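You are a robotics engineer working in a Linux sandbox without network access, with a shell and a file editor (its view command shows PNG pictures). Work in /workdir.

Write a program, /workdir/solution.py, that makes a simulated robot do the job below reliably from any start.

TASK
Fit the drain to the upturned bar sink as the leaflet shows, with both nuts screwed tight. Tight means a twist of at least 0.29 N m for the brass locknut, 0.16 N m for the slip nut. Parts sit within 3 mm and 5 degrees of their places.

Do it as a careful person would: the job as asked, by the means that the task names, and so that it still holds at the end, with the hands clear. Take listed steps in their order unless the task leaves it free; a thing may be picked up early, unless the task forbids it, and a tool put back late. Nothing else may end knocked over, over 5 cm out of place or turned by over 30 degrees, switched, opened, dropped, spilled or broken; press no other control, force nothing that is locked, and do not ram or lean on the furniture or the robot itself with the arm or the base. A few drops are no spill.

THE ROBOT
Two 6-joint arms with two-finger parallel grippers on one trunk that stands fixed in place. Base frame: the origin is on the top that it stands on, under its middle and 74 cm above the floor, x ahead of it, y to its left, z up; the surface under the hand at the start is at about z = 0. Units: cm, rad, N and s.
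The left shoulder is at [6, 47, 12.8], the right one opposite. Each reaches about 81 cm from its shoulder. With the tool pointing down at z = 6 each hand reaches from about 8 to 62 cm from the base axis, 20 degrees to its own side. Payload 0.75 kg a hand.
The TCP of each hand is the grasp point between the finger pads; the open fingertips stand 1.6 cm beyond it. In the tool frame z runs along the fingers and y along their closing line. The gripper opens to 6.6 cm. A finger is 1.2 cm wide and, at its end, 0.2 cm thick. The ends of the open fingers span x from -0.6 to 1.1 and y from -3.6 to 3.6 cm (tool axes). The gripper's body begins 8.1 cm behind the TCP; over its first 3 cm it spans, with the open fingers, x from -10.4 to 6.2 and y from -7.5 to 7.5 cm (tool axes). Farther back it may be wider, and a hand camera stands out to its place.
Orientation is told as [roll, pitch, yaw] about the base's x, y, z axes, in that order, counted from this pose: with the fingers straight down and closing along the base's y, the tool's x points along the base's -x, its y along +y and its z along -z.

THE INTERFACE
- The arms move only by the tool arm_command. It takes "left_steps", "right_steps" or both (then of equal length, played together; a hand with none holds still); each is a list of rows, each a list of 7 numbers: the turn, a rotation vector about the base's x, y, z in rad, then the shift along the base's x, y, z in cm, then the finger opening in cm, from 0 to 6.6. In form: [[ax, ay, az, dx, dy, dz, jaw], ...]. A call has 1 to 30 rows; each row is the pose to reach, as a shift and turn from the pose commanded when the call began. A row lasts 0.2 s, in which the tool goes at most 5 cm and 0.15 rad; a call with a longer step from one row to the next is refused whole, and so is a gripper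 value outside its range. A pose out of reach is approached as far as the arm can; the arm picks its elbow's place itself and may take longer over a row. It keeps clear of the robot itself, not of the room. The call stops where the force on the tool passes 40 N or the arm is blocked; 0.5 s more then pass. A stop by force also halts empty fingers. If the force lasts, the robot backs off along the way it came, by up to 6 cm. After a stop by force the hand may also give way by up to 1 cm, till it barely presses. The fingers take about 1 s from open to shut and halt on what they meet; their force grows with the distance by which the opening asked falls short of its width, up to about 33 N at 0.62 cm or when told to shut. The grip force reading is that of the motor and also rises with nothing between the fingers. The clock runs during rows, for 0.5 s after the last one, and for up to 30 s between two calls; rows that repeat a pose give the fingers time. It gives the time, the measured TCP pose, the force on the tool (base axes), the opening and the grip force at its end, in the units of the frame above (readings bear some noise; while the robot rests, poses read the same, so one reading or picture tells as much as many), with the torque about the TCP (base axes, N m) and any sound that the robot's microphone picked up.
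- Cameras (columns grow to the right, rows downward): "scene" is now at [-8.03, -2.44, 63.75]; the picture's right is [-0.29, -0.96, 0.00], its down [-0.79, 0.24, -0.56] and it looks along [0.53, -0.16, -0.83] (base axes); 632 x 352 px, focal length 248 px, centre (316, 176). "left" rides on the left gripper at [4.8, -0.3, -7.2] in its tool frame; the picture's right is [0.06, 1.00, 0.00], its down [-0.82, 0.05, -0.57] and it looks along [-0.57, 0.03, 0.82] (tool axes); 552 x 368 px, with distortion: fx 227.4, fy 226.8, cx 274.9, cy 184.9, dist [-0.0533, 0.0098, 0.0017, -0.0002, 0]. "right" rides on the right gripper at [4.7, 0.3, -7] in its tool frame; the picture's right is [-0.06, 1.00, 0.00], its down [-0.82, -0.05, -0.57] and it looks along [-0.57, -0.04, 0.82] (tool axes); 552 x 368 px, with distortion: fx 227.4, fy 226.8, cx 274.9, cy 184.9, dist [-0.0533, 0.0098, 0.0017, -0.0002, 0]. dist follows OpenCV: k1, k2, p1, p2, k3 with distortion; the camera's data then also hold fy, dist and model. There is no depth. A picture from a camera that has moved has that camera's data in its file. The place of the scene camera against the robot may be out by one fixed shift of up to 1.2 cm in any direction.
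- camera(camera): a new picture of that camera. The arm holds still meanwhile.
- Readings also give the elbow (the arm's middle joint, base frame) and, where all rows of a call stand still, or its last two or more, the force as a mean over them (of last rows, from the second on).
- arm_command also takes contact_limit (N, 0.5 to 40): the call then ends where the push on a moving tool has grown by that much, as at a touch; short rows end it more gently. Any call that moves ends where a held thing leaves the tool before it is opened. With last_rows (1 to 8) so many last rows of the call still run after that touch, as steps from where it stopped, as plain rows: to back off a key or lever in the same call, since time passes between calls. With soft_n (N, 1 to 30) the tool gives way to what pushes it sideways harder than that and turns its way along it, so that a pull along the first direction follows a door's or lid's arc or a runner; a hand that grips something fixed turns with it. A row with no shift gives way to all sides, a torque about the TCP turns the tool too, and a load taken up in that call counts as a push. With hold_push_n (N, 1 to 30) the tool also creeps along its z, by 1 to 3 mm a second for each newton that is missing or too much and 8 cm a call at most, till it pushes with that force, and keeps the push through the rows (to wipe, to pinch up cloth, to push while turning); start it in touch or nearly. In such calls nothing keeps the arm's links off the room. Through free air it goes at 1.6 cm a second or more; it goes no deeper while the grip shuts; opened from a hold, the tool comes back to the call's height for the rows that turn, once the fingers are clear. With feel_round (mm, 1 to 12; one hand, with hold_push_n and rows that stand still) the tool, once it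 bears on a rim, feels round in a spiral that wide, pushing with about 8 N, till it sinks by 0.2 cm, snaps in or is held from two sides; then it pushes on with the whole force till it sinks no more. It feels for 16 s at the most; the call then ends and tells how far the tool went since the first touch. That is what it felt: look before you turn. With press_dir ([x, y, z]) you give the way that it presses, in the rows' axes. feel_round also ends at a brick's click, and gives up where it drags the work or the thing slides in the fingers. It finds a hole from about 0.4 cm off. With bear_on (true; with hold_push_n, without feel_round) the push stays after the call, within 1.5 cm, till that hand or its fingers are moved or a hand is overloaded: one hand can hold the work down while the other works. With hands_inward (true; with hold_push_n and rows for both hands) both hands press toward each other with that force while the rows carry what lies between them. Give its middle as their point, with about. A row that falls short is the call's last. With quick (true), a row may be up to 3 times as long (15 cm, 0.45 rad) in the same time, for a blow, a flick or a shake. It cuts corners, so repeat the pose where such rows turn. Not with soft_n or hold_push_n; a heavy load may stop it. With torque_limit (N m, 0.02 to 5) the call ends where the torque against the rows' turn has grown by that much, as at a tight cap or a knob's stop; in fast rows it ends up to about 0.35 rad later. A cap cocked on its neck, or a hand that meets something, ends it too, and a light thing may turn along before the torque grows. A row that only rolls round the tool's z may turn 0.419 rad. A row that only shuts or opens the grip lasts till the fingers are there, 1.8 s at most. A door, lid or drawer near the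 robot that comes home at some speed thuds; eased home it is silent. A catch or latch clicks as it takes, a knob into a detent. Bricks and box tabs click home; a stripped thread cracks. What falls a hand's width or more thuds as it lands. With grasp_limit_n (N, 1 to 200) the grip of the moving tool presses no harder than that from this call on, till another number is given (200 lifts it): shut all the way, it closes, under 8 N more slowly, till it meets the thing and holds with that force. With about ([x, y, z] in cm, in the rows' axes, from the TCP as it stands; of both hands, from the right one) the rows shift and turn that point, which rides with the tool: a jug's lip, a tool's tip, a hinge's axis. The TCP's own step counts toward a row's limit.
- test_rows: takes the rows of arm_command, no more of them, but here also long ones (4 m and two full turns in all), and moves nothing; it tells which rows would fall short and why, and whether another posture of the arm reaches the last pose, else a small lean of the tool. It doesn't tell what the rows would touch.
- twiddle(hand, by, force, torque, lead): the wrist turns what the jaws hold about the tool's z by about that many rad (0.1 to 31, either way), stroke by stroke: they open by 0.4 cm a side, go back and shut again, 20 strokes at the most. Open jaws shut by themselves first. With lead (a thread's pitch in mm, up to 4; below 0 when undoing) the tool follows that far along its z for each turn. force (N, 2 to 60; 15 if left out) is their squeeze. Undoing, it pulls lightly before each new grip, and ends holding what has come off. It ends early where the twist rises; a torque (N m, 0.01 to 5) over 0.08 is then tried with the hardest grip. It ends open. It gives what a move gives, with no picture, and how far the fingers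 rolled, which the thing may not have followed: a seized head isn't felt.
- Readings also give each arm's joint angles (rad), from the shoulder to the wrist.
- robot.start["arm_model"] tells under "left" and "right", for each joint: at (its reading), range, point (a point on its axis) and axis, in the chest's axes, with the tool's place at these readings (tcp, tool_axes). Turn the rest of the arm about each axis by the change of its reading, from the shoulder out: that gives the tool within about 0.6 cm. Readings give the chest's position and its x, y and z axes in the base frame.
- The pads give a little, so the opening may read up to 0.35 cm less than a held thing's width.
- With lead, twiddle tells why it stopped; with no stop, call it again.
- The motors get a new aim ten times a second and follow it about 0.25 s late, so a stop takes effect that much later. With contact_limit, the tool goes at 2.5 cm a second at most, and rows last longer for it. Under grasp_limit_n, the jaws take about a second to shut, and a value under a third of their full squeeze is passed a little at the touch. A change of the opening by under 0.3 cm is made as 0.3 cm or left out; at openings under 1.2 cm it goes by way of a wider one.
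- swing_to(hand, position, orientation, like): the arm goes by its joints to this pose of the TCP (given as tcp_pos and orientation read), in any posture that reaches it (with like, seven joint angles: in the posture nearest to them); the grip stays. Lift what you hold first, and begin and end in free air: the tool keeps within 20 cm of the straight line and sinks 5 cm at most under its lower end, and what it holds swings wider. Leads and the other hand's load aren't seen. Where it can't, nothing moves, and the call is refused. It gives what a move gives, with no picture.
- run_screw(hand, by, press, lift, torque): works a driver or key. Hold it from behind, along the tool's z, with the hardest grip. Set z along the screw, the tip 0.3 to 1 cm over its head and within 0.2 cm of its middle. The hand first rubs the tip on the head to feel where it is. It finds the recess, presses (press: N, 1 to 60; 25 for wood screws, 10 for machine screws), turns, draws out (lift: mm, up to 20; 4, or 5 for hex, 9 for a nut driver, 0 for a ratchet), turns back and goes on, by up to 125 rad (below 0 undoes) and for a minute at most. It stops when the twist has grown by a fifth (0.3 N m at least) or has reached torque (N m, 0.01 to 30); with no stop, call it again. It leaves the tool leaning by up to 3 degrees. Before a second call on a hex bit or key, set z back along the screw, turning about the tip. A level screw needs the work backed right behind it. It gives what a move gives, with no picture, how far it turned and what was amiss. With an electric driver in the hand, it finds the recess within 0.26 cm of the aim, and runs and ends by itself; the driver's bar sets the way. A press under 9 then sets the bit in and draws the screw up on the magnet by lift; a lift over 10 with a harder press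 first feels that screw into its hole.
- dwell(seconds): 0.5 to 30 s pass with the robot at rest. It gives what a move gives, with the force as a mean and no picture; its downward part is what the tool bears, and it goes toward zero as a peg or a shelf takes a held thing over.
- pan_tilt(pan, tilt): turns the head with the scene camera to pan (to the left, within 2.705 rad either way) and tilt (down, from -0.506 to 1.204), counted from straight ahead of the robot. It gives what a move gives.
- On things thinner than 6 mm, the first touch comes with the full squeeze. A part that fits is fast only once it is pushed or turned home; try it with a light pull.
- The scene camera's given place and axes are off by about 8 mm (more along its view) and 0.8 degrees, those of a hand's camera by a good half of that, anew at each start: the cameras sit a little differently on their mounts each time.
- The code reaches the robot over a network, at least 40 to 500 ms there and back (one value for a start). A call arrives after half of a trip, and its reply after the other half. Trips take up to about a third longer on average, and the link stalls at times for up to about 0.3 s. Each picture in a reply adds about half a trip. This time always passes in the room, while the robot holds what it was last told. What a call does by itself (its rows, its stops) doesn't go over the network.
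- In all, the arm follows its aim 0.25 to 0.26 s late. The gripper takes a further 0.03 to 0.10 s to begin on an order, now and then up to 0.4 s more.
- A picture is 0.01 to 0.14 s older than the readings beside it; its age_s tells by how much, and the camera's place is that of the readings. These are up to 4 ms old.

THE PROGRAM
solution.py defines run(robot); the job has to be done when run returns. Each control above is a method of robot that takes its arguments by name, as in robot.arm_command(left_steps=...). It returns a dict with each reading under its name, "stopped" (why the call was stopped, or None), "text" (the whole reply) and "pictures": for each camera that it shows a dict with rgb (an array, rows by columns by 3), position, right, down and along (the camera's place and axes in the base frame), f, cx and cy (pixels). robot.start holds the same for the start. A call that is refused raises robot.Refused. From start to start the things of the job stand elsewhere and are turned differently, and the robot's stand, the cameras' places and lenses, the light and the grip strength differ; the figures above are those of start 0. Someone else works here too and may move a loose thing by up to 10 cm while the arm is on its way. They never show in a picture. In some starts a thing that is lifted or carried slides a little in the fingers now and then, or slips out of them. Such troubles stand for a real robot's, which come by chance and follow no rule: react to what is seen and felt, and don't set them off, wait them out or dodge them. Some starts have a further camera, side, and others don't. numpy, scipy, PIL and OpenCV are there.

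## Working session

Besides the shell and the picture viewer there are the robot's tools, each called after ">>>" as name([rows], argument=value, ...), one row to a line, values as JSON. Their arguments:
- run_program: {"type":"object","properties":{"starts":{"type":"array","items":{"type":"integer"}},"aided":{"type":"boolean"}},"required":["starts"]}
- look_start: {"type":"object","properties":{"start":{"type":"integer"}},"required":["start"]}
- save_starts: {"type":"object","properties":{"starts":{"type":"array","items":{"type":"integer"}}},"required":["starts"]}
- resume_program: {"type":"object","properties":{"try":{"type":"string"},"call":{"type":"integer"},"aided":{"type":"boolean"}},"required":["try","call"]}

Start 0 reads:
t: 0.0
left_tcp_pos: [30.02, 46.94, 32.44]
left_orientation: [0.002, 0.016, -0.003]
left_contact_force: [0.1, -0.4, -0.5]
left_wrist_torque: [0.03, -0.02, -0.03]
left_opening: 6.6
left_grasp_force: 0.0
left_joint angles: [0.002, -0.333, 0.0, 1.588, -0.002, 1.902, -0.002]
left_elbow: [1.8, 47.0, 43.11]
right_tcp_pos: [27.8, -21.88, 35.29]
right_orientation: [-0.014, 0.012, 0.003]
right_contact_force: [1.1, 0.7, -0.4]
right_wrist_torque: [0.02, 0.02, 0.0]
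right_opening: 6.6
right_grasp_force: 0.1
right_joint angles: [0.855, 0.016, 0.0, 1.124, 0.0, 2.023, 0.852]
right_elbow: [10.21, -42.2, 42.71]
chest position: [-0.01, -0.01, 12.8]
chest axes: [[1.0, -0.0002, 0.0], [0.0002, 1.0, 0.0], [0.0, 0.0, 1.0]]
head pan, tilt: [-0.297, 0.979]
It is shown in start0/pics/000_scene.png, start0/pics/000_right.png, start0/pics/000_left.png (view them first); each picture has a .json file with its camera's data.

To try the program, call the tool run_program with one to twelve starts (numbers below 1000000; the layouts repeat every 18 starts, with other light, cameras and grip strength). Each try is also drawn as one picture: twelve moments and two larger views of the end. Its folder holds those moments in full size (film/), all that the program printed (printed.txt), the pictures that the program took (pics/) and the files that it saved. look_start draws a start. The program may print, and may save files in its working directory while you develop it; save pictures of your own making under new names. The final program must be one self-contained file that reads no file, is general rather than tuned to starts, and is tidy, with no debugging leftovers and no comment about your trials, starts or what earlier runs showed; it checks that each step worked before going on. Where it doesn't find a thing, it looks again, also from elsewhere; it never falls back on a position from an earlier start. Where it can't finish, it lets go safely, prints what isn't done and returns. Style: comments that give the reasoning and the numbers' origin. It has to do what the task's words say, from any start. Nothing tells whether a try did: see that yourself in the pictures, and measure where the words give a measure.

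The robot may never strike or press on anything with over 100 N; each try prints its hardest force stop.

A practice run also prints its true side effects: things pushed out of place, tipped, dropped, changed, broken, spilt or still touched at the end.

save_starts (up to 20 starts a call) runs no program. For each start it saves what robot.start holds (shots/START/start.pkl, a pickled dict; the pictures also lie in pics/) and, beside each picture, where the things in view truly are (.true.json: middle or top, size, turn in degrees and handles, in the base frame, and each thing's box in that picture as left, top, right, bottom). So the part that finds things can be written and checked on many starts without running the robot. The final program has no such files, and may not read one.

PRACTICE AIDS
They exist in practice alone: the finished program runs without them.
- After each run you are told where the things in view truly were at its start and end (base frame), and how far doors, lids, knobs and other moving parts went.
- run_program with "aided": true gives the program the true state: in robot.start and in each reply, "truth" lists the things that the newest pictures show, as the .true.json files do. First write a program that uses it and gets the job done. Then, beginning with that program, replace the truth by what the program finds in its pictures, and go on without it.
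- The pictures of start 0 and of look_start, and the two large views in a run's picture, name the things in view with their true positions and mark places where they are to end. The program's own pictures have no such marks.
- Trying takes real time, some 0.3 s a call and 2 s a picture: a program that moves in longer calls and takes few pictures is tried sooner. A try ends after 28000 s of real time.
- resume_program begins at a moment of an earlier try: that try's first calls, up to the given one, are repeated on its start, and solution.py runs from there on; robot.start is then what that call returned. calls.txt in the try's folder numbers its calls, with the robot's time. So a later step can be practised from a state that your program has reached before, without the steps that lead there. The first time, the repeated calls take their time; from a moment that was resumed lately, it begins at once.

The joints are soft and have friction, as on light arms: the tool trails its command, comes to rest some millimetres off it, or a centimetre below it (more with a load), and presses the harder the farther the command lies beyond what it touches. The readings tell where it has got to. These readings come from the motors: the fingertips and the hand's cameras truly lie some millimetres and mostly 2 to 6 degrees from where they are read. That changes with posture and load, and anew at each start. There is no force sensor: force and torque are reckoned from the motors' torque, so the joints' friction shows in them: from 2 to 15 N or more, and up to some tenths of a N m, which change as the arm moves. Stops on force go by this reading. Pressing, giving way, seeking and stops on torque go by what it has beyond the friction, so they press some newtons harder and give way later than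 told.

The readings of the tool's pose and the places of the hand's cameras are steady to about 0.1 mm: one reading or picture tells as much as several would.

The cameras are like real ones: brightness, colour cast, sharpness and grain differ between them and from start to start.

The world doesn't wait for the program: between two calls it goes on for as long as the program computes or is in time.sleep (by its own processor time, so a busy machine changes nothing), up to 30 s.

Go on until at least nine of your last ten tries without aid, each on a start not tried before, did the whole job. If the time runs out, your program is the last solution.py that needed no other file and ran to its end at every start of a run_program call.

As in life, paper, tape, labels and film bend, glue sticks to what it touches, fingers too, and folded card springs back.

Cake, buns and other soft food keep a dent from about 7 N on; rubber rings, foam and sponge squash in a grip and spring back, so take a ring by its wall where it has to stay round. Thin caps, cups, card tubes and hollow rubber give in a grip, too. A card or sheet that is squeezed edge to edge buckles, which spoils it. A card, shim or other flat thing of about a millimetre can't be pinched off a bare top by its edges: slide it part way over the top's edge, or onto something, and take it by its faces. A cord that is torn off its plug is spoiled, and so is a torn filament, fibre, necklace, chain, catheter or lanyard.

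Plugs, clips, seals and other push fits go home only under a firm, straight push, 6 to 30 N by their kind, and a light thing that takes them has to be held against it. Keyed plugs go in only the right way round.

```bash
cd /workdir; ls -laR . | head -60; cat start0/pics/*.json; nproc; free -g; python3 -c "import cv2, scipy, numpy; print(cv2.__version__, scipy.__version__, numpy.__version__)"
```

```text
.:
total 16
drwxr-xr-x  4 agent agent 4096 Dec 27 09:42 .
drwxr-xr-x 22 root  root  4096 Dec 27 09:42 ..
drwxr-xr-x  2 agent agent 4096 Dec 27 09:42 pics
drwxr-xr-x  3 agent agent 4096 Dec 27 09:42 start0

./pics:
total 8
drwxr-xr-x 2 agent agent 4096 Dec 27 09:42 .
drwxr-xr-x 4 agent agent 4096 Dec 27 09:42 ..

./start0:
total 12
drwxr-xr-x 3 agent agent 4096 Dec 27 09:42 .
drwxr-xr-x 4 agent agent 4096 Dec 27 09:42 ..
drwxr-xr-x 2 agent agent 4096 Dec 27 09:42 pics

./start0/pics:
total 808
drwxr-xr-x 2 agent agent   4096 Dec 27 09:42 .
drwxr-xr-x 3 agent agent   4096 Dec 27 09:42 ..
-rw-r--r-- 1 agent agent    272 Jan  1  1970 000_left.json
-rw-r--r-- 1 agent agent 252019 Jan  1  1970 000_left.png
-rw-r--r-- 1 agent agent    277 Jan  1  1970 000_right.json
-rw-r--r-- 1 agent agent 241508 Jan  1  1970 000_right.png
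-rw-r--r-- 1 agent agent    195 Jan  1  1970 000_scene.json
-rw-r--r-- 1 agent agent 307634 Jan  1  1970 000_scene.png
{"position": [25.41, 46.72, 39.71], "right": [-0.0568, 0.9984, 0.0028], "down": [0.8268, 0.0454, 0.5607], "along": [0.5597, 0.0341, -0.828], "f": 227.4, "cx": 274.9, "cy": 184.9, "fy": 226.8, "dist": [-0.0533, 0.0098, 0.0017, -0.0002, 0], "model": "radial", "age_s": 0.11}{"position": [23.17, -21.47, 42.34], "right": [0.0568, 0.9983, -0.0153], "down": [0.8246, -0.0382, 0.5643], "along": [0.5628, -0.0447, -0.8254], "f": 227.4, "cx": 274.9, "cy": 184.9, "fy": 226.8, "dist": [-0.0533, 0.0098, 0.0017, -0.0002, 0], "model": "radial", "age_s": 0.133}{"position": [-8.03, -2.44, 63.75], "right": [-0.2929, -0.9561, 0.0], "down": [-0.794, 0.2433, -0.5571], "along": [0.5326, -0.1632, -0.8305], "f": 247.7, "cx": 316.0, "cy": 176.0, "age_s": 0.112}2
               total        used        free      shared  buff/cache   available
Mem:               3           0           3           0           0           3
Swap:              0           0           0
4.12.0 1.16.1 2.3.5
```

View /workdir/start0/pics/000_scene.png

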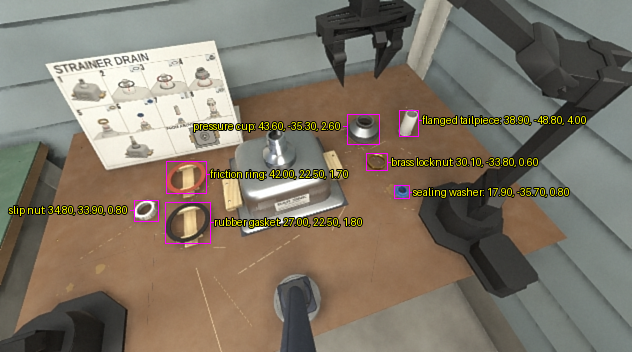

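View /workdir/start0/pics/000_right.png

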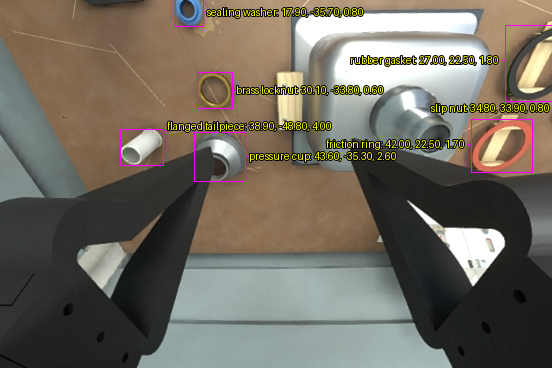

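View /workdir/start0/pics/000_left.png

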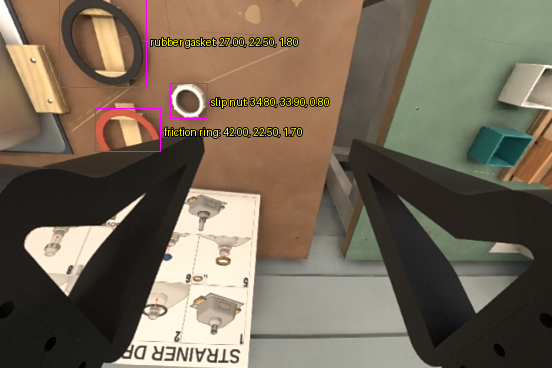

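>>> save_starts(starts=[0,1,2,3,4,5,6,7,8,9,10,11,12,13,14,15,16,17])

```text
shots/0: start.pkl, pics/000_scene.true.json, pics/000_right.true.json, pics/000_left.true.json
shots/1: start.pkl, pics/000_scene.true.json, pics/000_right.true.json, pics/000_left.true.json
shots/2: start.pkl, pics/000_scene.true.json, pics/000_right.true.json, pics/000_left.true.json
shots/3: start.pkl, pics/000_scene.true.json, pics/000_right.true.json, pics/000_left.true.json, pics/000_side.true.json
shots/4: start.pkl, pics/000_scene.true.json, pics/000_right.true.json, pics/000_left.true.json, pics/000_side.true.json
shots/5: start.pkl, pics/000_scene.true.json, pics/000_right.true.json, pics/000_left.true.json, pics/000_side.true.json
shots/6: start.pkl, pics/000_scene.true.json, pics/000_right.true.json, pics/000_left.true.json, pics/000_side.true.json
shots/7: start.pkl, pics/000_scene.true.json, pics/000_right.true.json, pics/000_left.true.json, pics/000_side.true.json
shots/8: start.pkl, pics/000_scene.true.json, pics/000_right.true.json, pics/000_left.true.json, pics/000_side.true.json
shots/9: start.pkl, pics/000_scene.true.json, pics/000_right.true.json, pics/000_left.true.json, pics/000_side.true.json
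shots/10: start.pkl, pics/000_scene.true.json, pics/000_right.true.json, pics/000_left.true.json, pics/000_side.true.json
shots/11: start.pkl, pics/000_scene.true.json, pics/000_right.true.json, pics/000_left.true.json, pics/000_side.true.json
shots/12: start.pkl, pics/000_scene.true.json, pics/000_right.true.json, pics/000_left.true.json
shots/13: start.pkl, pics/000_scene.true.json, pics/000_right.true.json, pics/000_left.true.json
shots/14: start.pkl, pics/000_scene.true.json, pics/000_right.true.json, pics/000_left.true.json
shots/15: start.pkl, pics/000_scene.true.json, pics/000_right.true.json, pics/000_left.true.json
shots/16: start.pkl, pics/000_scene.true.json, pics/000_right.true.json, pics/000_left.true.json, pics/000_side.true.json
shots/17: start.pkl, pics/000_scene.true.json, pics/000_right.true.json, pics/000_left.true.json, pics/000_side.true.json
```

```bash
cd /workdir; cat shots/0/pics/000_scene.true.json; echo; python3 -c "
import pickle
d=pickle.load(open('shots/0/start.pkl','rb'))
for k,v in d.items():
    if k=='pictures':
        for c,p in v.items(): print(c,{kk:(vv.shape if kk=='rgb' else vv) for kk,vv in p.items()})
    else: print(k,repr(v))
"
```

```text
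{"time_s": 0.0, "things": [{"name": "rubber gasket", "centre": [27.0, 22.5, 1.8], "size": [11.2, 11.2, 0.4], "yaw": -90.0, "tilt": 0, "foot_top_z": [1.6, 2.0], "box": [165, 202, 210, 243]}, {"name": "friction ring", "centre": [42.0, 22.5, 1.7], "size": [11.2, 11.2, 0.2], "yaw": -90.0, "tilt": 0, "foot_top_z": [1.6, 1.8], "box": [166, 161, 206, 193]}, {"name": "pressure cup", "centre": [43.6, -35.3, 2.6], "size": [11.0, 11.0, 5.2], "yaw": -83.0, "tilt": 0, "foot_top_z": [0.0, 5.2], "box": [347, 114, 379, 144]}, {"name": "sealing washer", "centre": [17.9, -35.7, 0.8], "size": [4.1, 4.1, 1.6], "yaw": 71.0, "tilt": 0, "foot_top_z": [0.0, 1.7], "box": [394, 185, 409, 198]}, {"name": "flanged tailpiece", "centre": [38.9, -48.8, 4.0], "size": [4.1, 4.1, 8.0], "yaw": 68.0, "tilt": 0, "foot_top_z": [0.0, 8.0], "box": [399, 110, 418, 136]}, {"name": "brass locknut", "centre": [30.1, -33.8, 0.6], "size": [6.1, 5.9, 1.1], "yaw": -110.0, "tilt": 0, "foot_top_z": [0.0, 1.1], "box": [366, 153, 387, 170]}, {"name": "slip nut", "centre": [34.8, 33.9, 0.8], "size": [5.6, 5.6, 1.6], "yaw": -61.0, "tilt": 0, "foot_top_z": [0.0, 1.6], "box": [134, 200, 158, 221]}]}
stopped None
text 't: 0.0\nleft_tcp_pos: [30.02, 46.94, 32.44]\nleft_orientation: [0.002, 0.016, -0.003]\nleft_contact_force: [0.1, -0.4, -0.5]\nleft_wrist_torque: [0.03, -0.02, -0.03]\nleft_opening: 6.6\nleft_grasp_force: 0.0\nleft_joint angles: [0.002, -0.333, 0.0, 1.588, -0.002, 1.902, -0.002]\nleft_elbow: [1.8, 47.0, 43.11]\nright_tcp_pos: [27.8, -21.88, 35.29]\nright_orientation: [-0.014, 0.012, 0.003]\nright_contact_force: [1.1, 0.7, -0.4]\nright_wrist_torque: [0.02, 0.02, 0.0]\nright_opening: 6.6\nright_grasp_force: 0.1\nright_joint angles: [0.855, 0.016, 0.0, 1.124, 0.0, 2.023, 0.852]\nright_elbow: [10.21, -42.2, 42.71]\nchest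 position: [-0.01, -0.01, 12.8]\nchest axes: [[1.0, -0.0002, 0.0], [0.0002, 1.0, 0.0], [0.0, 0.0, 1.0]]\nhead pan, tilt: [-0.297, 0.979]'
t 0.0
left_tcp_pos [30.02, 46.94, 32.44]
left_orientation [0.002, 0.016, -0.003]
left_contact_force [0.1, -0.4, -0.5]
left_wrist_torque [0.03, -0.02, -0.03]
left_opening 6.6
left_grasp_force 0.0
left_joint angles [0.002, -0.333, 0.0, 1.588, -0.002, 1.902, -0.002]
left_elbow [1.8, 47.0, 43.11]
right_tcp_pos [27.8, -21.88, 35.29]
right_orientation [-0.014, 0.012, 0.003]
right_contact_force [1.1, 0.7, -0.4]
right_wrist_torque [0.02, 0.02, 0.0]
right_opening 6.6
right_grasp_force 0.1
right_joint angles [0.855, 0.016, 0.0, 1.124, 0.0, 2.023, 0.852]
right_elbow [10.21, -42.2, 42.71]
chest position [-0.01, -0.01, 12.8]
chest axes [[1.0, -0.0002, 0.0], [0.0002, 1.0, 0.0], [0.0, 0.0, 1.0]]
head pan, tilt [-0.297, 0.979]
scene {'position': array([-8.03, -2.44, 63.75]), 'right': array([-0.2929, -0.9561,  0.    ]), 'down': array([-0.794 ,  0.2433, -0.5571]), 'along': array([ 0.5326, -0.1632, -0.8305]), 'f': 247.7, 'cx': 316.0, 'cy': 176.0, 'age_s': 0.112, 'rgb': (352, 632, 3)}
right {'position': array([ 23.17, -21.47,  42.34]), 'right': array([ 0.0568,  0.9983, -0.0153]), 'down': array([ 0.8246, -0.0382,  0.5643]), 'along': array([ 0.5628, -0.0447, -0.8254]), 'f': 227.4, 'cx': 274.9, 'cy': 184.9, 'fy': 226.8, 'dist': array([-0.0533,  0.0098,  0.0017, -0.0002,  0.    ]), 'model': 'radial', 'age_s': 0.133, 'rgb': (368, 552, 3)}
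left {'position': array([25.41, 46.72, 39.71]), 'right': array([-0.0568,  0.9984,  0.0028]), 'down': array([0.8268, 0.0454, 0.5607]), 'along': array([ 0.5597,  0.0341, -0.828 ]), 'f': 227.4, 'cx': 274.9, 'cy': 184.9, 'fy': 226.8, 'dist': array([-0.0533,  0.0098,  0.0017, -0.0002,  0.    ]), 'model': 'radial', 'age_s': 0.11, 'rgb': (368, 552, 3)}
arm_model {'left': {'at': [0.00262, -0.33249, 0.0, 1.58842, -0.00157, 1.90276, -0.00122], 'range': [[-3.05433, 3.05433], [-1.81514, 1.22173], [0.0, 0.0], [0.03491, 3.10669], [-3.05433, 3.05433], [-1.8326, 2.19911], [-3.05433, 3.05433]], 'point': [[6.0, 47.0, -4.8], [6.0, 47.0, 0.0], [6.0, 47.0, 0.0], [1.84, 47.01, 30.3], [20.85, 46.96, 36.5], [30.36, 46.94, 39.6], [30.18, 46.95, 29.12]], 'axis': [[0.0, 0.0, -1.0], [0.0026, 1.0, 0.0], [0.0, 0.0, 0.0], [0.0026, 1.0, 0.0], [-0.9508, 0.0025, -0.3098], [0.0021, 1.0, 0.0015], [0.0171, -0.0015, 0.9999]], 'slides': [False, False, False, False, False, False, False], 'tcp': [30.03, 46.97, 19.63], 'tool_axes': [[-0.9999, 0.0026, 0.0163], [0.0026, 1.0, 0.0015], [-0.0163, 0.0015, -0.9999]]}, 'right': {'at': [0.85591, 0.01518, 0.0, 1.12382, 0.0007, 2.02249, 0.85207], 'range': [[-3.05433, 3.05433], [-1.81514, 1.22173], [0.0, 0.0], [0.03491, 3.10669], [-3.05433, 3.05433], [-1.8326, 2.19911], [-3.05433, 3.05433]], 'point': [[6.0, -47.0, -4.8], [6.0, -47.0, 0.0], [6.0, -47.0, 0.0], [10.2, -42.16, 29.91], [22.11, -28.44, 38.28], [28.06, -21.58, 42.46], [27.92, -21.74, 31.99]], 'axis': [[0.0, 0.0, 1.0], [-0.7551, 0.6556, 0.0], [0.0, 0.0, 0.0], [-0.7551, 0.6556, 0.0], [0.5954, 0.6858, 0.4184], [-0.7553, 0.6554, 0.0006], [-0.0136, -0.0147, -0.9998]], 'slides': [False, False, False, False, False, False, False], 'tcp': [27.8, -21.88, 22.49], 'tool_axes': [[-0.9999, -0.0032, 0.0128], [-0.0034, 0.9999, -0.0147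], [-0.0128, -0.0147, -0.9998]]}}
```

```bash
cd /workdir; mkdir -p tmp; python3 -c "
import pickle,cv2,numpy as np
ims=[]
for s in range(18):
    d=pickle.load(open(f'shots/{s}/start.pkl','rb'))
    im=d['pictures']['scene']['rgb'][:,:,::-1].copy()
    print(s,im.shape,[ (c,p['rgb'].shape, p['f']) for c,p in d['pictures'].items()], d['pictures']['scene']['position'])
    im=cv2.resize(im,(632,352))
    cv2.putText(im,str(s),(5,25),0,1,(0,255,255),2)
    ims.append(im)
for k in range(2):
    cv2.imwrite(f'tmp/sc{k}.png',np.vstack([np.hstack(ims[9*k+3*i:9*k+3*i+3]) for i in range(3)]))
"
```

```text
0 (352, 632, 3) [('scene', (352, 632, 3), 247.7), ('right', (368, 552, 3), 227.4), ('left', (368, 552, 3), 227.4)] [-8.03 -2.44 63.75]
1 (352, 632, 3) [('scene', (352, 632, 3), 225.1), ('right', (368, 552, 3), 227.4), ('left', (368, 552, 3), 227.4)] [-9.14  1.29 62.54]
2 (352, 632, 3) [('scene', (352, 632, 3), 238.8), ('right', (368, 552, 3), 227.4), ('left', (368, 552, 3), 227.4)] [-9.27  1.08 62.41]
3 (352, 632, 3) [('scene', (352, 632, 3), 217.1), ('right', (368, 552, 3), 227.4), ('left', (368, 552, 3), 227.4), ('side', (552, 552, 3), 745.0)] [-9.19  2.18 62.67]
4 (352, 632, 3) [('scene', (352, 632, 3), 245.6), ('right', (368, 552, 3), 227.4), ('left', (368, 552, 3), 227.4), ('side', (552, 552, 3), 745.0)] [-9.72  1.29 62.13]
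5 (352, 632, 3) [('scene', (352, 632, 3), 279.6), ('right', (368, 552, 3), 227.4), ('left', (368, 552, 3), 227.4), ('side', (552, 552, 3), 745.0)] [-8.7  -1.28 62.88]
6 (352, 632, 3) [('scene', (352, 632, 3), 233.9), ('right', (368, 552, 3), 227.4), ('left', (368, 552, 3), 227.4), ('side', (552, 552, 3), 745.0)] [-8.48  0.96 63.02]
7 (352, 632, 3) [('scene', (352, 632, 3), 271.6), ('right', (368, 552, 3), 227.4), ('left', (368, 552, 3), 227.4), ('side', (552, 552, 3), 745.0)] [-8.63  0.73 62.87]
8 (352, 632, 3) [('scene', (352, 632, 3), 276.9), ('right', (368, 552, 3), 227.4), ('left', (368, 552, 3), 227.4), ('side', (552, 552, 3), 745.0)] [-8.43  0.71 63.04]
9 (352, 632, 3) [('scene', (352, 632, 3), 483.6), ('right', (368, 552, 3), 227.4), ('left', (368, 552, 3), 227.4), ('side', (552, 552, 3), 745.0)] [ 50.79 353.12 157.52]
10 (352, 632, 3) [('scene', (352, 632, 3), 483.6), ('right', (368, 552, 3), 227.4), ('left', (368, 552, 3), 227.4), ('side', (552, 552, 3), 745.0)] [ 51.32 288.55 138.24]
11 (352, 632, 3) [('scene', (352, 632, 3), 483.6), ('right', (368, 552, 3), 227.4), ('left', (368, 552, 3), 227.4), ('side', (552, 552, 3), 745.0)] [-35.15 405.5  134.4 ]
12 (352, 632, 3) [('scene', (352, 632, 3), 220.9), ('right', (368, 552, 3), 227.4), ('left', (368, 552, 3), 227.4)] [-7.71 -0.69 63.73]
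13 (352, 632, 3) [('scene', (352, 632, 3), 249.8), ('right', (368, 552, 3), 227.4), ('left', (368, 552, 3), 227.4)] [-9.78  1.5  62.12]
14 (352, 632, 3) [('scene', (352, 632, 3), 263.8), ('right', (368, 552, 3), 227.4), ('left', (368, 552, 3), 227.4)] [-9.01  0.78 62.58]
15 (352, 632, 3) [('scene', (352, 632, 3), 244.7), ('right', (368, 552, 3), 227.4), ('left', (368, 552, 3), 227.4)] [-6.55 -0.14 65.12]
16 (352, 632, 3) [('scene', (352, 632, 3), 231.2), ('right', (368, 552, 3), 227.4), ('left', (368, 552, 3), 227.4), ('side', (552, 552, 3), 745.0)] [-7.85  0.42 63.57]
17 (352, 632, 3) [('scene', (352, 632, 3), 265.9), ('right', (368, 552, 3), 227.4), ('left', (368, 552, 3), 227.4), ('side', (552, 552, 3), 745.0)] [-8.34 -0.25 63.1 ]
```

View /workdir/tmp/sc0.png

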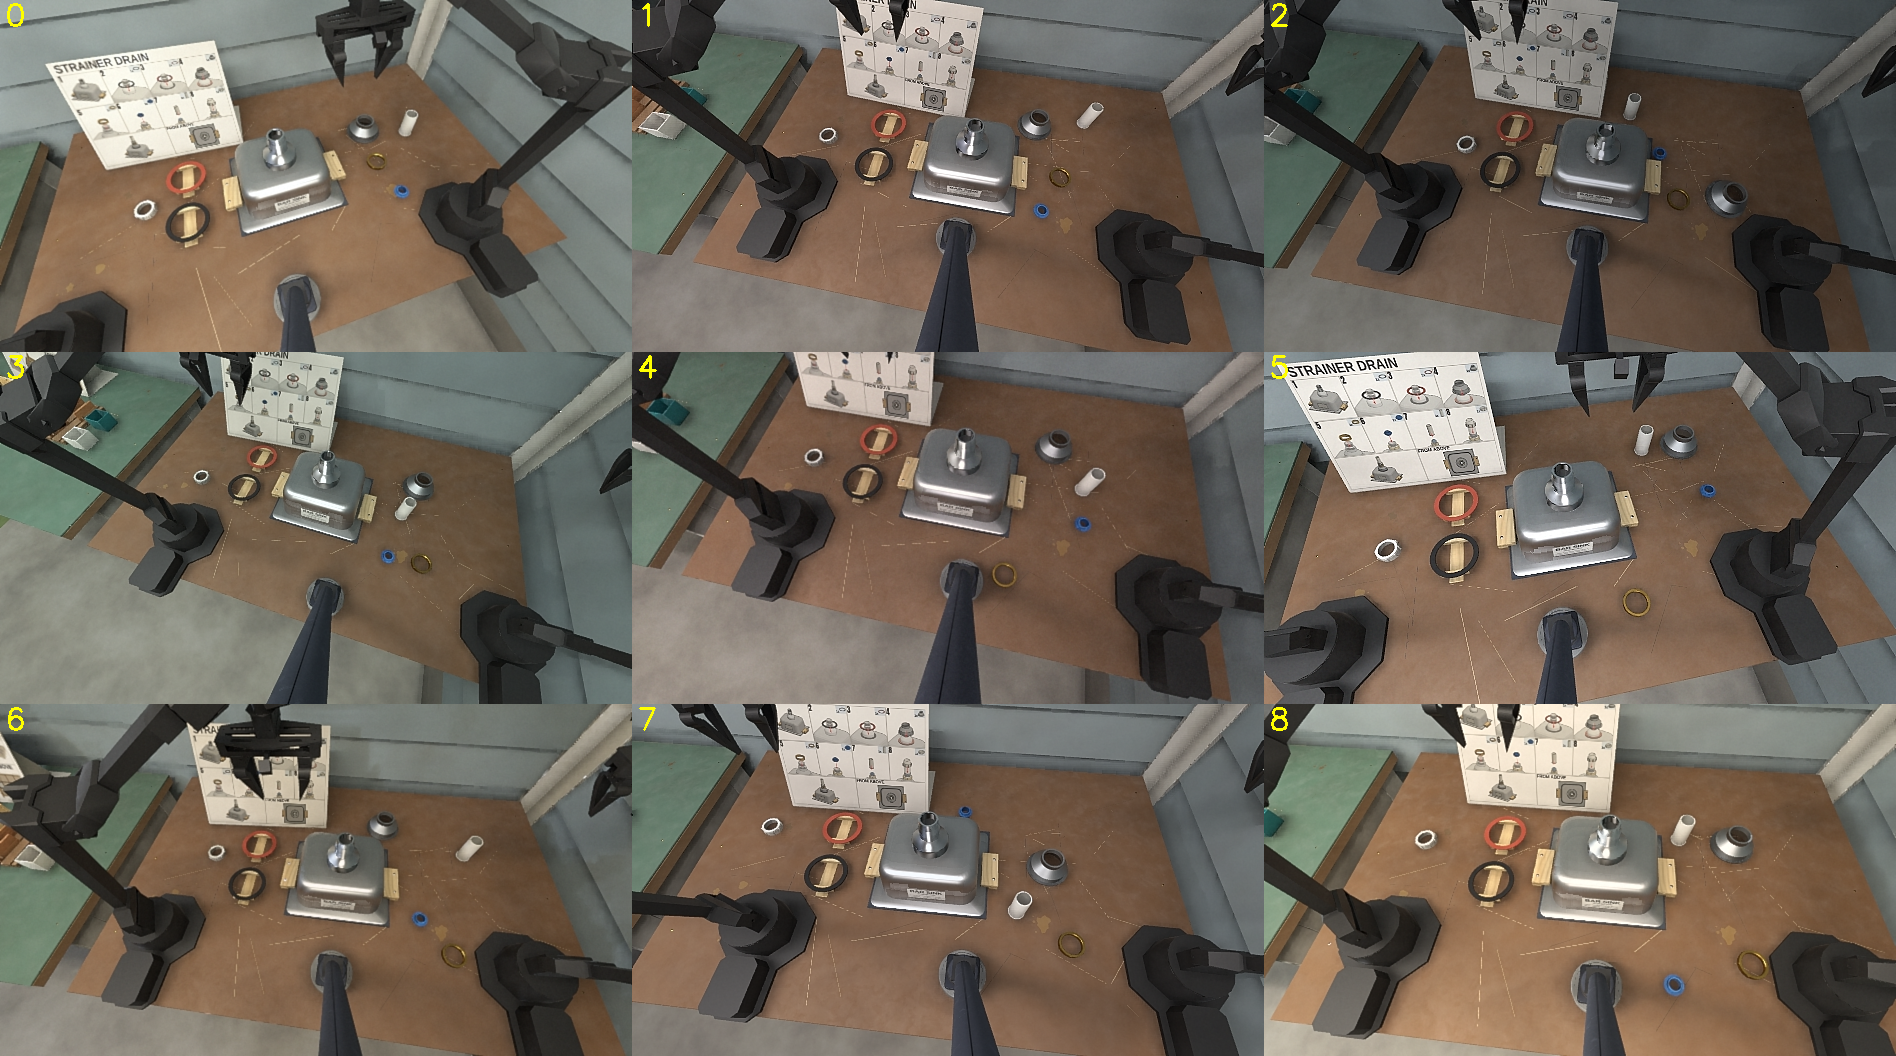

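View /workdir/tmp/sc1.png

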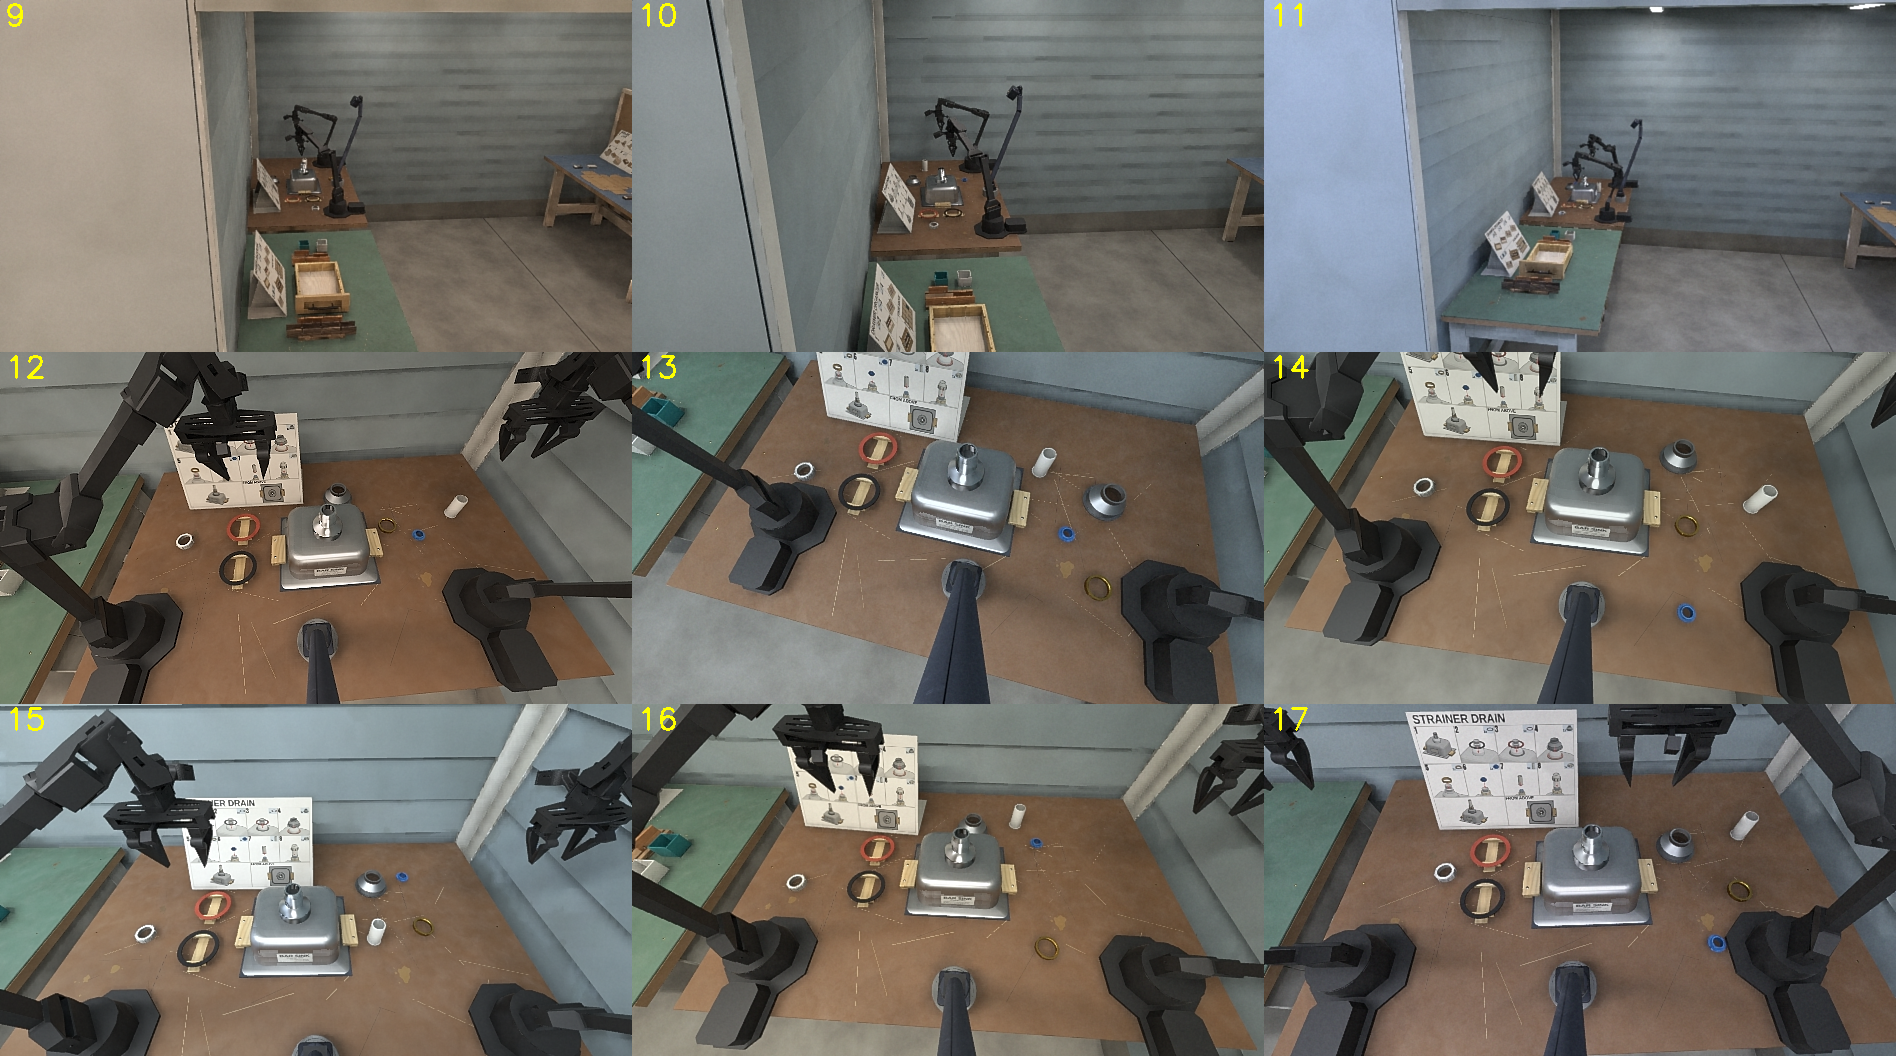

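```bash
cd /workdir; python3 -c "
import pickle,json,glob,numpy as np
for s in range(18):
    d=pickle.load(open(f'shots/{s}/start.pkl','rb'))
    T={}
    for f in glob.glob(f'shots/{s}/pics/*.true.json'):
        for t in json.load(open(f))['things']: T[t['name']]=t
    print(s,'L',d['left_tcp_pos'],'R',d['right_tcp_pos'],d.get('head pan, tilt'),d['chest position'],d['arm_model']['left']['point'][1],d['arm_model']['right']['point'][1])
    for n in sorted(T): print('    ',n,T[n]['centre'],T[n]['size'],T[n]['yaw'],T[n]['tilt'])
"
```

```text
0 L [30.02, 46.94, 32.44] R [27.8, -21.88, 35.29] [-0.297, 0.979] [-0.01, -0.01, 12.8] [6.0, 47.0, 0.0] [6.0, -47.0, 0.0]
     brass locknut [30.1, -33.8, 0.6] [6.1, 5.9, 1.1] -110.0 0
     flanged tailpiece [38.9, -48.8, 4.0] [4.1, 4.1, 8.0] 68.0 0
     friction ring [42.0, 22.5, 1.7] [11.2, 11.2, 0.2] -90.0 0
     pressure cup [43.6, -35.3, 2.6] [11.0, 11.0, 5.2] -83.0 0
     rubber gasket [27.0, 22.5, 1.8] [11.2, 11.2, 0.4] -90.0 0
     sealing washer [17.9, -35.7, 0.8] [4.1, 4.1, 1.6] 71.0 0
     slip nut [34.8, 33.9, 0.8] [5.6, 5.6, 1.6] -61.0 0
1 L [29.0, 20.41, 35.29] R [30.02, -46.93, 32.38] [0.187, 1.14] [0.0, 0.02, 12.81] [6.0, 47.0, 0.0] [6.0, -47.0, 0.0]
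     brass locknut [23.3, -27.5, 0.6] [6.1, 5.9, 1.1] 9.0 0
     drain leaflet [50.3, 24.1, 13.3] [42.0, 19.3, 26.5] -94.0 0
     flanged tailpiece [45.2, -35.7, 4.0] [4.1, 4.1, 8.0] 119.0 0
     friction ring [32.0, 27.5, 1.7] [11.2, 11.2, 0.2] -90.0 0
     pressure cup [40.9, -19.6, 2.6] [11.0, 11.0, 5.2] -43.0 0
     rubber gasket [17.0, 27.5, 1.8] [11.2, 11.2, 0.4] -90.0 0
     sealing washer [11.9, -22.0, 0.8] [4.1, 4.1, 1.6] -1.0 0
     slip nut [24.4, 45.3, 0.8] [5.6, 5.6, 1.6] 133.0 0
2 L [28.65, 20.92, 35.3] R [30.02, -46.96, 32.38] [0.159, 1.157] [0.01, 0.0, 12.82] [6.0, 47.0, 0.0] [6.0, -47.0, 0.0]
     brass locknut [17.1, -22.8, 0.6] [6.1, 5.9, 1.1] 73.0 0
     drain leaflet [50.8, 22.9, 13.3] [42.0, 19.3, 26.5] -91.0 0
     flanged tailpiece [43.8, -7.3, 4.0] [4.1, 4.1, 8.0] 40.0 0
     friction ring [32.0, 27.5, 1.7] [11.2, 11.2, 0.2] -90.0 0
     pressure cup [19.7, -35.9, 2.6] [11.0, 11.0, 5.2] 156.0 0
     rubber gasket [17.0, 27.5, 1.8] [11.2, 11.2, 0.4] -90.0 0
     sealing washer [30.6, -17.2, 0.8] [4.1, 4.1, 1.6] -106.0 0
     slip nut [23.7, 40.3, 0.8] [5.6, 5.6, 1.6] -77.0 0
3 L [27.77, 31.42, 35.41] R [30.04, -47.04, 32.39] [0.309, 1.121] [0.0, -0.0, 12.79] [6.0, 47.0, 0.0] [6.0, -47.0, 0.0]
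     brass locknut [18.7, -24.9, 0.6] [6.1, 5.9, 1.1] -167.0 0
     drain leaflet [60.5, 35.9, 13.3] [42.0, 19.3, 26.5] -86.0 0
     flanged tailpiece [34.1, -16.8, 4.0] [4.1, 4.1, 8.0] 153.0 0
     friction ring [42.0, 37.5, 1.7] [11.2, 11.2, 0.2] -90.0 0
     pressure cup [47.4, -21.0, 2.6] [11.0, 11.0, 5.2] -122.0 0
     rubber gasket [27.0, 37.5, 1.8] [11.2, 11.2, 0.4] -90.0 0
     sealing washer [17.7, -14.8, 0.8] [4.1, 4.1, 1.6] -131.0 0
     slip nut [26.7, 54.3, 0.8] [5.6, 5.6, 1.6] 70.0 0
4 L [27.62, 22.24, 35.35] R [30.0, -47.07, 32.42] [0.202, 1.201] [0.01, 0.01, 12.8] [6.0, 47.0, 0.0] [6.0, -47.0, 0.0]
     brass locknut [4.1, -10.0, 0.6] [6.1, 5.9, 1.1] -54.0 0
     drain leaflet [55.9, 39.7, 13.3] [42.0, 19.3, 26.5] -90.0 0
     flanged tailpiece [32.5, -28.6, 4.0] [4.1, 4.1, 8.0] -166.0 0
     friction ring [37.0, 32.5, 1.7] [11.2, 11.2, 0.2] -90.0 0
     pressure cup [45.0, -19.8, 2.6] [11.0, 11.0, 5.2] -42.0 0
     rubber gasket [22.0, 32.5, 1.8] [11.2, 11.2, 0.4] -90.0 0
     sealing washer [21.5, -28.5, 0.8] [4.1, 4.1, 1.6] -119.0 0
     slip nut [27.3, 49.8, 0.8] [5.6, 5.6, 1.6] 137.0 0
5 L [30.03, 46.88, 32.4] R [25.84, -12.93, 35.26] [-0.175, 1.091] [-0.0, 0.0, 12.81] [6.0, 47.0, 0.0] [6.0, -47.0, 0.0]
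     brass locknut [3.8, -16.9, 0.6] [6.1, 5.9, 1.1] -9.0 0
     drain leaflet [55.3, 30.1, 13.3] [42.0, 19.3, 26.5] -92.0 0
     flanged tailpiece [47.0, -30.5, 4.0] [4.1, 4.1, 8.0] 20.0 0
     friction ring [37.0, 22.5, 1.7] [11.2, 11.2, 0.2] -90.0 0
     pressure cup [47.0, -42.2, 2.6] [11.0, 11.0, 5.2] -79.0 0
     rubber gasket [22.0, 22.5, 1.8] [11.2, 11.2, 0.4] -90.0 0
     sealing washer [29.1, -43.8, 0.8] [4.1, 4.1, 1.6] 43.0 0
     slip nut [26.6, 38.7, 0.8] [5.6, 5.6, 1.6] -130.0 0
6 L [25.32, 14.12, 35.23] R [30.02, -47.08, 32.42] [0.127, 1.072] [0.01, -0.02, 12.8] [6.0, 47.0, 0.0] [6.0, -47.0, 0.0]
     brass locknut [8.4, -31.2, 0.6] [6.1, 5.9, 1.1] -169.0 0
     drain leaflet [55.8, 27.9, 13.3] [42.0, 19.3, 26.5] -86.0 0
     flanged tailpiece [41.2, -39.1, 4.0] [4.1, 4.1, 8.0] -134.0 0
     friction ring [37.0, 27.5, 1.7] [11.2, 11.2, 0.2] -90.0 0
     pressure cup [50.2, -13.3, 2.6] [11.0, 11.0, 5.2] -147.0 0
     rubber gasket [22.0, 27.5, 1.8] [11.2, 11.2, 0.4] -90.0 0
     sealing washer [17.3, -23.2, 0.8] [4.1, 4.1, 1.6] 18.0 0
     slip nut [32.4, 40.9, 0.8] [5.6, 5.6, 1.6] -170.0 0
7 L [27.77, 37.96, 35.44] R [30.03, -46.99, 32.43] [0.098, 1.093] [-0.01, 0.03, 12.81] [6.0, 47.0, 0.0] [6.0, -47.0, 0.0]
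     brass locknut [9.7, -25.0, 0.6] [6.1, 5.9, 1.1] 50.0 0
     drain leaflet [54.5, 34.9, 13.3] [42.0, 19.3, 26.5] -89.0 0
     flanged tailpiece [16.9, -12.4, 4.0] [4.1, 4.1, 8.0] 7.0 0
     friction ring [37.0, 37.5, 1.7] [11.2, 11.2, 0.2] -90.0 0
     pressure cup [30.4, -20.8, 2.6] [11.0, 11.0, 5.2] 50.0 0
     rubber gasket [22.0, 37.5, 1.8] [11.2, 11.2, 0.4] -90.0 0
     sealing washer [47.2, 2.7, 0.8] [4.1, 4.1, 1.6] 31.0 0
     slip nut [35.9, 58.5, 0.8] [5.6, 5.6, 1.6] 119.0 0
8 L [29.15, 20.16, 35.31] R [30.04, -46.98, 32.44] [0.094, 1.07] [-0.02, 0.01, 12.79] [6.0, 47.0, 0.0] [6.0, -47.0, 0.0]
     brass locknut [8.0, -32.8, 0.6] [6.1, 5.9, 1.1] -150.0 0
     drain leaflet [57.3, 20.7, 13.3] [42.0, 19.3, 26.5] -90.0 0
     flanged tailpiece [40.1, -19.4, 4.0] [4.1, 4.1, 8.0] 65.0 0
     friction ring [37.0, 27.5, 1.7] [11.2, 11.2, 0.2] -90.0 0
     pressure cup [39.1, -33.2, 2.6] [11.0, 11.0, 5.2] -142.0 0
     rubber gasket [22.0, 27.5, 1.8] [11.2, 11.2, 0.4] -90.0 0
     sealing washer [2.2, -15.9, 0.8] [4.1, 4.1, 1.6] -19.0 0
     slip nut [33.3, 48.8, 0.8] [5.6, 5.6, 1.6] -49.0 0
9 L [30.48, 18.03, 35.3] R [30.02, -47.05, 32.4] None [-0.0, 0.0, 12.79] [6.0, 47.0, 0.0] [6.0, -47.0, 0.0]
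     drain leaflet [57.1, 23.8, 13.3] [42.0, 19.3, 26.5] -88.0 0
     flanged tailpiece [23.9, -39.0, 4.0] [4.1, 4.1, 8.0] -14.0 0
     friction ring [37.0, 27.5, 1.7] [11.2, 11.2, 0.2] -90.0 0
     pressure cup [51.6, -9.4, 2.6] [11.0, 11.0, 5.2] -163.0 0
     rubber gasket [22.0, 27.5, 1.8] [11.2, 11.2, 0.4] -90.0 0
     sealing washer [32.9, -25.2, 0.8] [4.1, 4.1, 1.6] -62.0 0
     slip nut [21.5, 41.5, 0.8] [5.6, 5.6, 1.6] -22.0 0
10 L [26.36, 12.0, 35.27] R [30.01, -46.96, 32.4] None [-0.0, -0.01, 12.81] [6.0, 47.0, 0.0] [6.0, -47.0, 0.0]
     brass locknut [31.4, -31.8, 0.6] [6.1, 5.9, 1.1] -157.0 0
     flanged tailpiece [41.9, -45.5, 4.0] [4.1, 4.1, 8.0] 65.0 0
     friction ring [42.0, 27.5, 1.7] [11.2, 11.2, 0.2] -90.0 0
     pressure cup [50.9, -22.2, 2.6] [11.0, 11.0, 5.2] -128.0 0
     rubber gasket [27.0, 27.5, 1.8] [11.2, 11.2, 0.4] -90.0 0
     slip nut [39.4, 40.6, 0.8] [5.6, 5.6, 1.6] -61.0 0
11 L [30.02, 46.99, 32.34] R [26.72, -10.97, 35.13] None [0.02, 0.01, 12.8] [6.0, 47.0, 0.0] [6.0, -47.0, 0.0]
     brass locknut [30.9, -29.4, 0.6] [6.1, 5.9, 1.1] -89.0 0
     drain leaflet [61.6, 28.8, 13.3] [42.0, 19.3, 26.5] -86.0 0
     flanged tailpiece [22.5, -26.1, 4.0] [4.1, 4.1, 8.0] 33.0 0
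     friction ring [42.0, 22.5, 1.7] [11.2, 11.2, 0.2] -90.0 0
     pressure cup [50.3, -29.3, 2.6] [11.0, 11.0, 5.2] 32.0 0
     rubber gasket [27.0, 22.5, 1.8] [11.2, 11.2, 0.4] -90.0 0
     slip nut [43.7, 41.2, 0.8] [5.6, 5.6, 1.6] 132.0 0
12 L [26.39, 11.95, 35.28] R [30.05, -47.02, 32.43] [-0.082, 0.983] [-0.01, 0.02, 12.8] [6.0, 47.0, 0.0] [6.0, -47.0, 0.0]
     brass locknut [34.1, -26.9, 0.6] [6.1, 5.9, 1.1] 131.0 0
     drain leaflet [56.7, 22.5, 13.3] [42.0, 19.3, 26.5] -91.0 0
     flanged tailpiece [37.6, -51.0, 4.0] [4.1, 4.1, 8.0] 98.0 0
     friction ring [37.0, 22.5, 1.7] [11.2, 11.2, 0.2] -90.0 0
     pressure cup [48.6, -11.5, 2.6] [11.0, 11.0, 5.2] -62.0 0
     rubber gasket [22.0, 22.5, 1.8] [11.2, 11.2, 0.4] -90.0 0
     sealing washer [29.2, -36.2, 0.8] [4.1, 4.1, 1.6] -110.0 0
     slip nut [33.5, 41.7, 0.8] [5.6, 5.6, 1.6] -94.0 0
13 L [30.74, 28.44, 35.35] R [30.0, -46.96, 32.38] [0.236, 1.201] [0.0, 0.01, 12.8] [6.0, 47.0, 0.0] [6.0, -47.0, 0.0]
     brass locknut [6.5, -31.3, 0.6] [6.1, 5.9, 1.1] -107.0 0
     drain leaflet [50.1, 31.8, 13.3] [42.0, 19.3, 26.5] -91.0 0
     flanged tailpiece [36.1, -14.4, 4.0] [4.1, 4.1, 8.0] -117.0 0
     friction ring [32.0, 32.5, 1.7] [11.2, 11.2, 0.2] -90.0 0
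     pressure cup [30.2, -32.4, 2.6] [11.0, 11.0, 5.2] -158.0 0
     rubber gasket [17.0, 32.5, 1.8] [11.2, 11.2, 0.4] -90.0 0
     sealing washer [18.2, -23.0, 0.8] [4.1, 4.1, 1.6] -99.0 0
     slip nut [19.9, 50.4, 0.8] [5.6, 5.6, 1.6] -9.0 0
14 L [26.16, 12.46, 35.23] R [30.04, -46.97, 32.43] [0.112, 1.133] [-0.02, -0.0, 12.8] [6.0, 47.0, 0.0] [6.0, -47.0, 0.0]
     brass locknut [23.7, -24.7, 0.6] [6.1, 5.9, 1.1] 92.0 0
     drain leaflet [54.9, 33.7, 13.3] [42.0, 19.3, 26.5] -88.0 0
     flanged tailpiece [32.0, -42.4, 4.0] [4.1, 4.1, 8.0] 81.0 0
     friction ring [37.0, 27.5, 1.7] [11.2, 11.2, 0.2] -90.0 0
     pressure cup [45.9, -23.2, 2.6] [11.0, 11.0, 5.2] 176.0 0
     rubber gasket [22.0, 27.5, 1.8] [11.2, 11.2, 0.4] -90.0 0
     sealing washer [1.6, -23.5, 0.8] [4.1, 4.1, 1.6] -14.0 0
     slip nut [26.2, 46.9, 0.8] [5.6, 5.6, 1.6] -48.0 0
15 L [26.96, 23.05, 35.37] R [30.04, -47.06, 32.41] [-0.016, 0.827] [-0.0, -0.01, 12.8] [6.0, 47.0, 0.0] [6.0, -47.0, 0.0]
     brass locknut [33.5, -33.1, 0.6] [6.1, 5.9, 1.1] 175.0 0
     drain leaflet [59.3, 21.2, 13.3] [42.0, 19.3, 26.5] -91.0 0
     flanged tailpiece [29.8, -17.6, 4.0] [4.1, 4.1, 8.0] 155.0 0
     friction ring [42.0, 32.5, 1.7] [11.2, 11.2, 0.2] -90.0 0
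     pressure cup [50.7, -20.1, 2.6] [11.0, 11.0, 5.2] -32.0 0
     rubber gasket [27.0, 32.5, 1.8] [11.2, 11.2, 0.4] -90.0 0
     sealing washer [54.1, -31.9, 0.8] [4.1, 4.1, 1.6] -22.0 0
     slip nut [32.3, 50.1, 0.8] [5.6, 5.6, 1.6] -117.0 0
16 L [28.38, 21.32, 35.32] R [30.02, -47.02, 32.41] [0.052, 1.002] [0.0, 0.01, 12.79] [6.0, 47.0, 0.0] [6.0, -47.0, 0.0]
     brass locknut [11.7, -23.8, 0.6] [6.1, 5.9, 1.1] -34.0 0
     drain leaflet [60.6, 35.5, 13.3] [42.0, 19.3, 26.5] -93.0 0
     flanged tailpiece [57.3, -20.0, 4.0] [4.1, 4.1, 8.0] 80.0 0
     friction ring [42.0, 27.5, 1.7] [11.2, 11.2, 0.2] -90.0 0
     pressure cup [54.0, -4.3, 2.6] [11.0, 11.0, 5.2] -156.0 0
     rubber gasket [27.0, 27.5, 1.8] [11.2, 11.2, 0.4] -90.0 0
     sealing washer [48.0, -26.3, 0.8] [4.1, 4.1, 1.6] 101.0 0
     slip nut [27.6, 49.6, 0.8] [5.6, 5.6, 1.6] -68.0 0
17 L [30.03, 46.93, 32.44] R [25.47, -13.68, 35.3] [-0.033, 1.061] [0.01, -0.01, 12.8] [6.0, 47.0, 0.0] [6.0, -47.0, 0.0]
     brass locknut [22.4, -44.3, 0.6] [6.1, 5.9, 1.1] -73.0 0
     drain leaflet [55.7, 18.3, 13.3] [42.0, 19.3, 26.5] -90.0 0
     flanged tailpiece [41.4, -50.3, 4.0] [4.1, 4.1, 8.0] -39.0 0
     friction ring [37.0, 22.5, 1.7] [11.2, 11.2, 0.2] -90.0 0
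     pressure cup [37.4, -30.6, 2.6] [11.0, 11.0, 5.2] -21.0 0
     rubber gasket [22.0, 22.5, 1.8] [11.2, 11.2, 0.4] -90.0 0
     sealing washer [8.6, -34.1, 0.8] [4.1, 4.1, 1.6] 171.0 0
     slip nut [30.6, 34.1, 0.8] [5.6, 5.6, 1.6] -114.0 0
```

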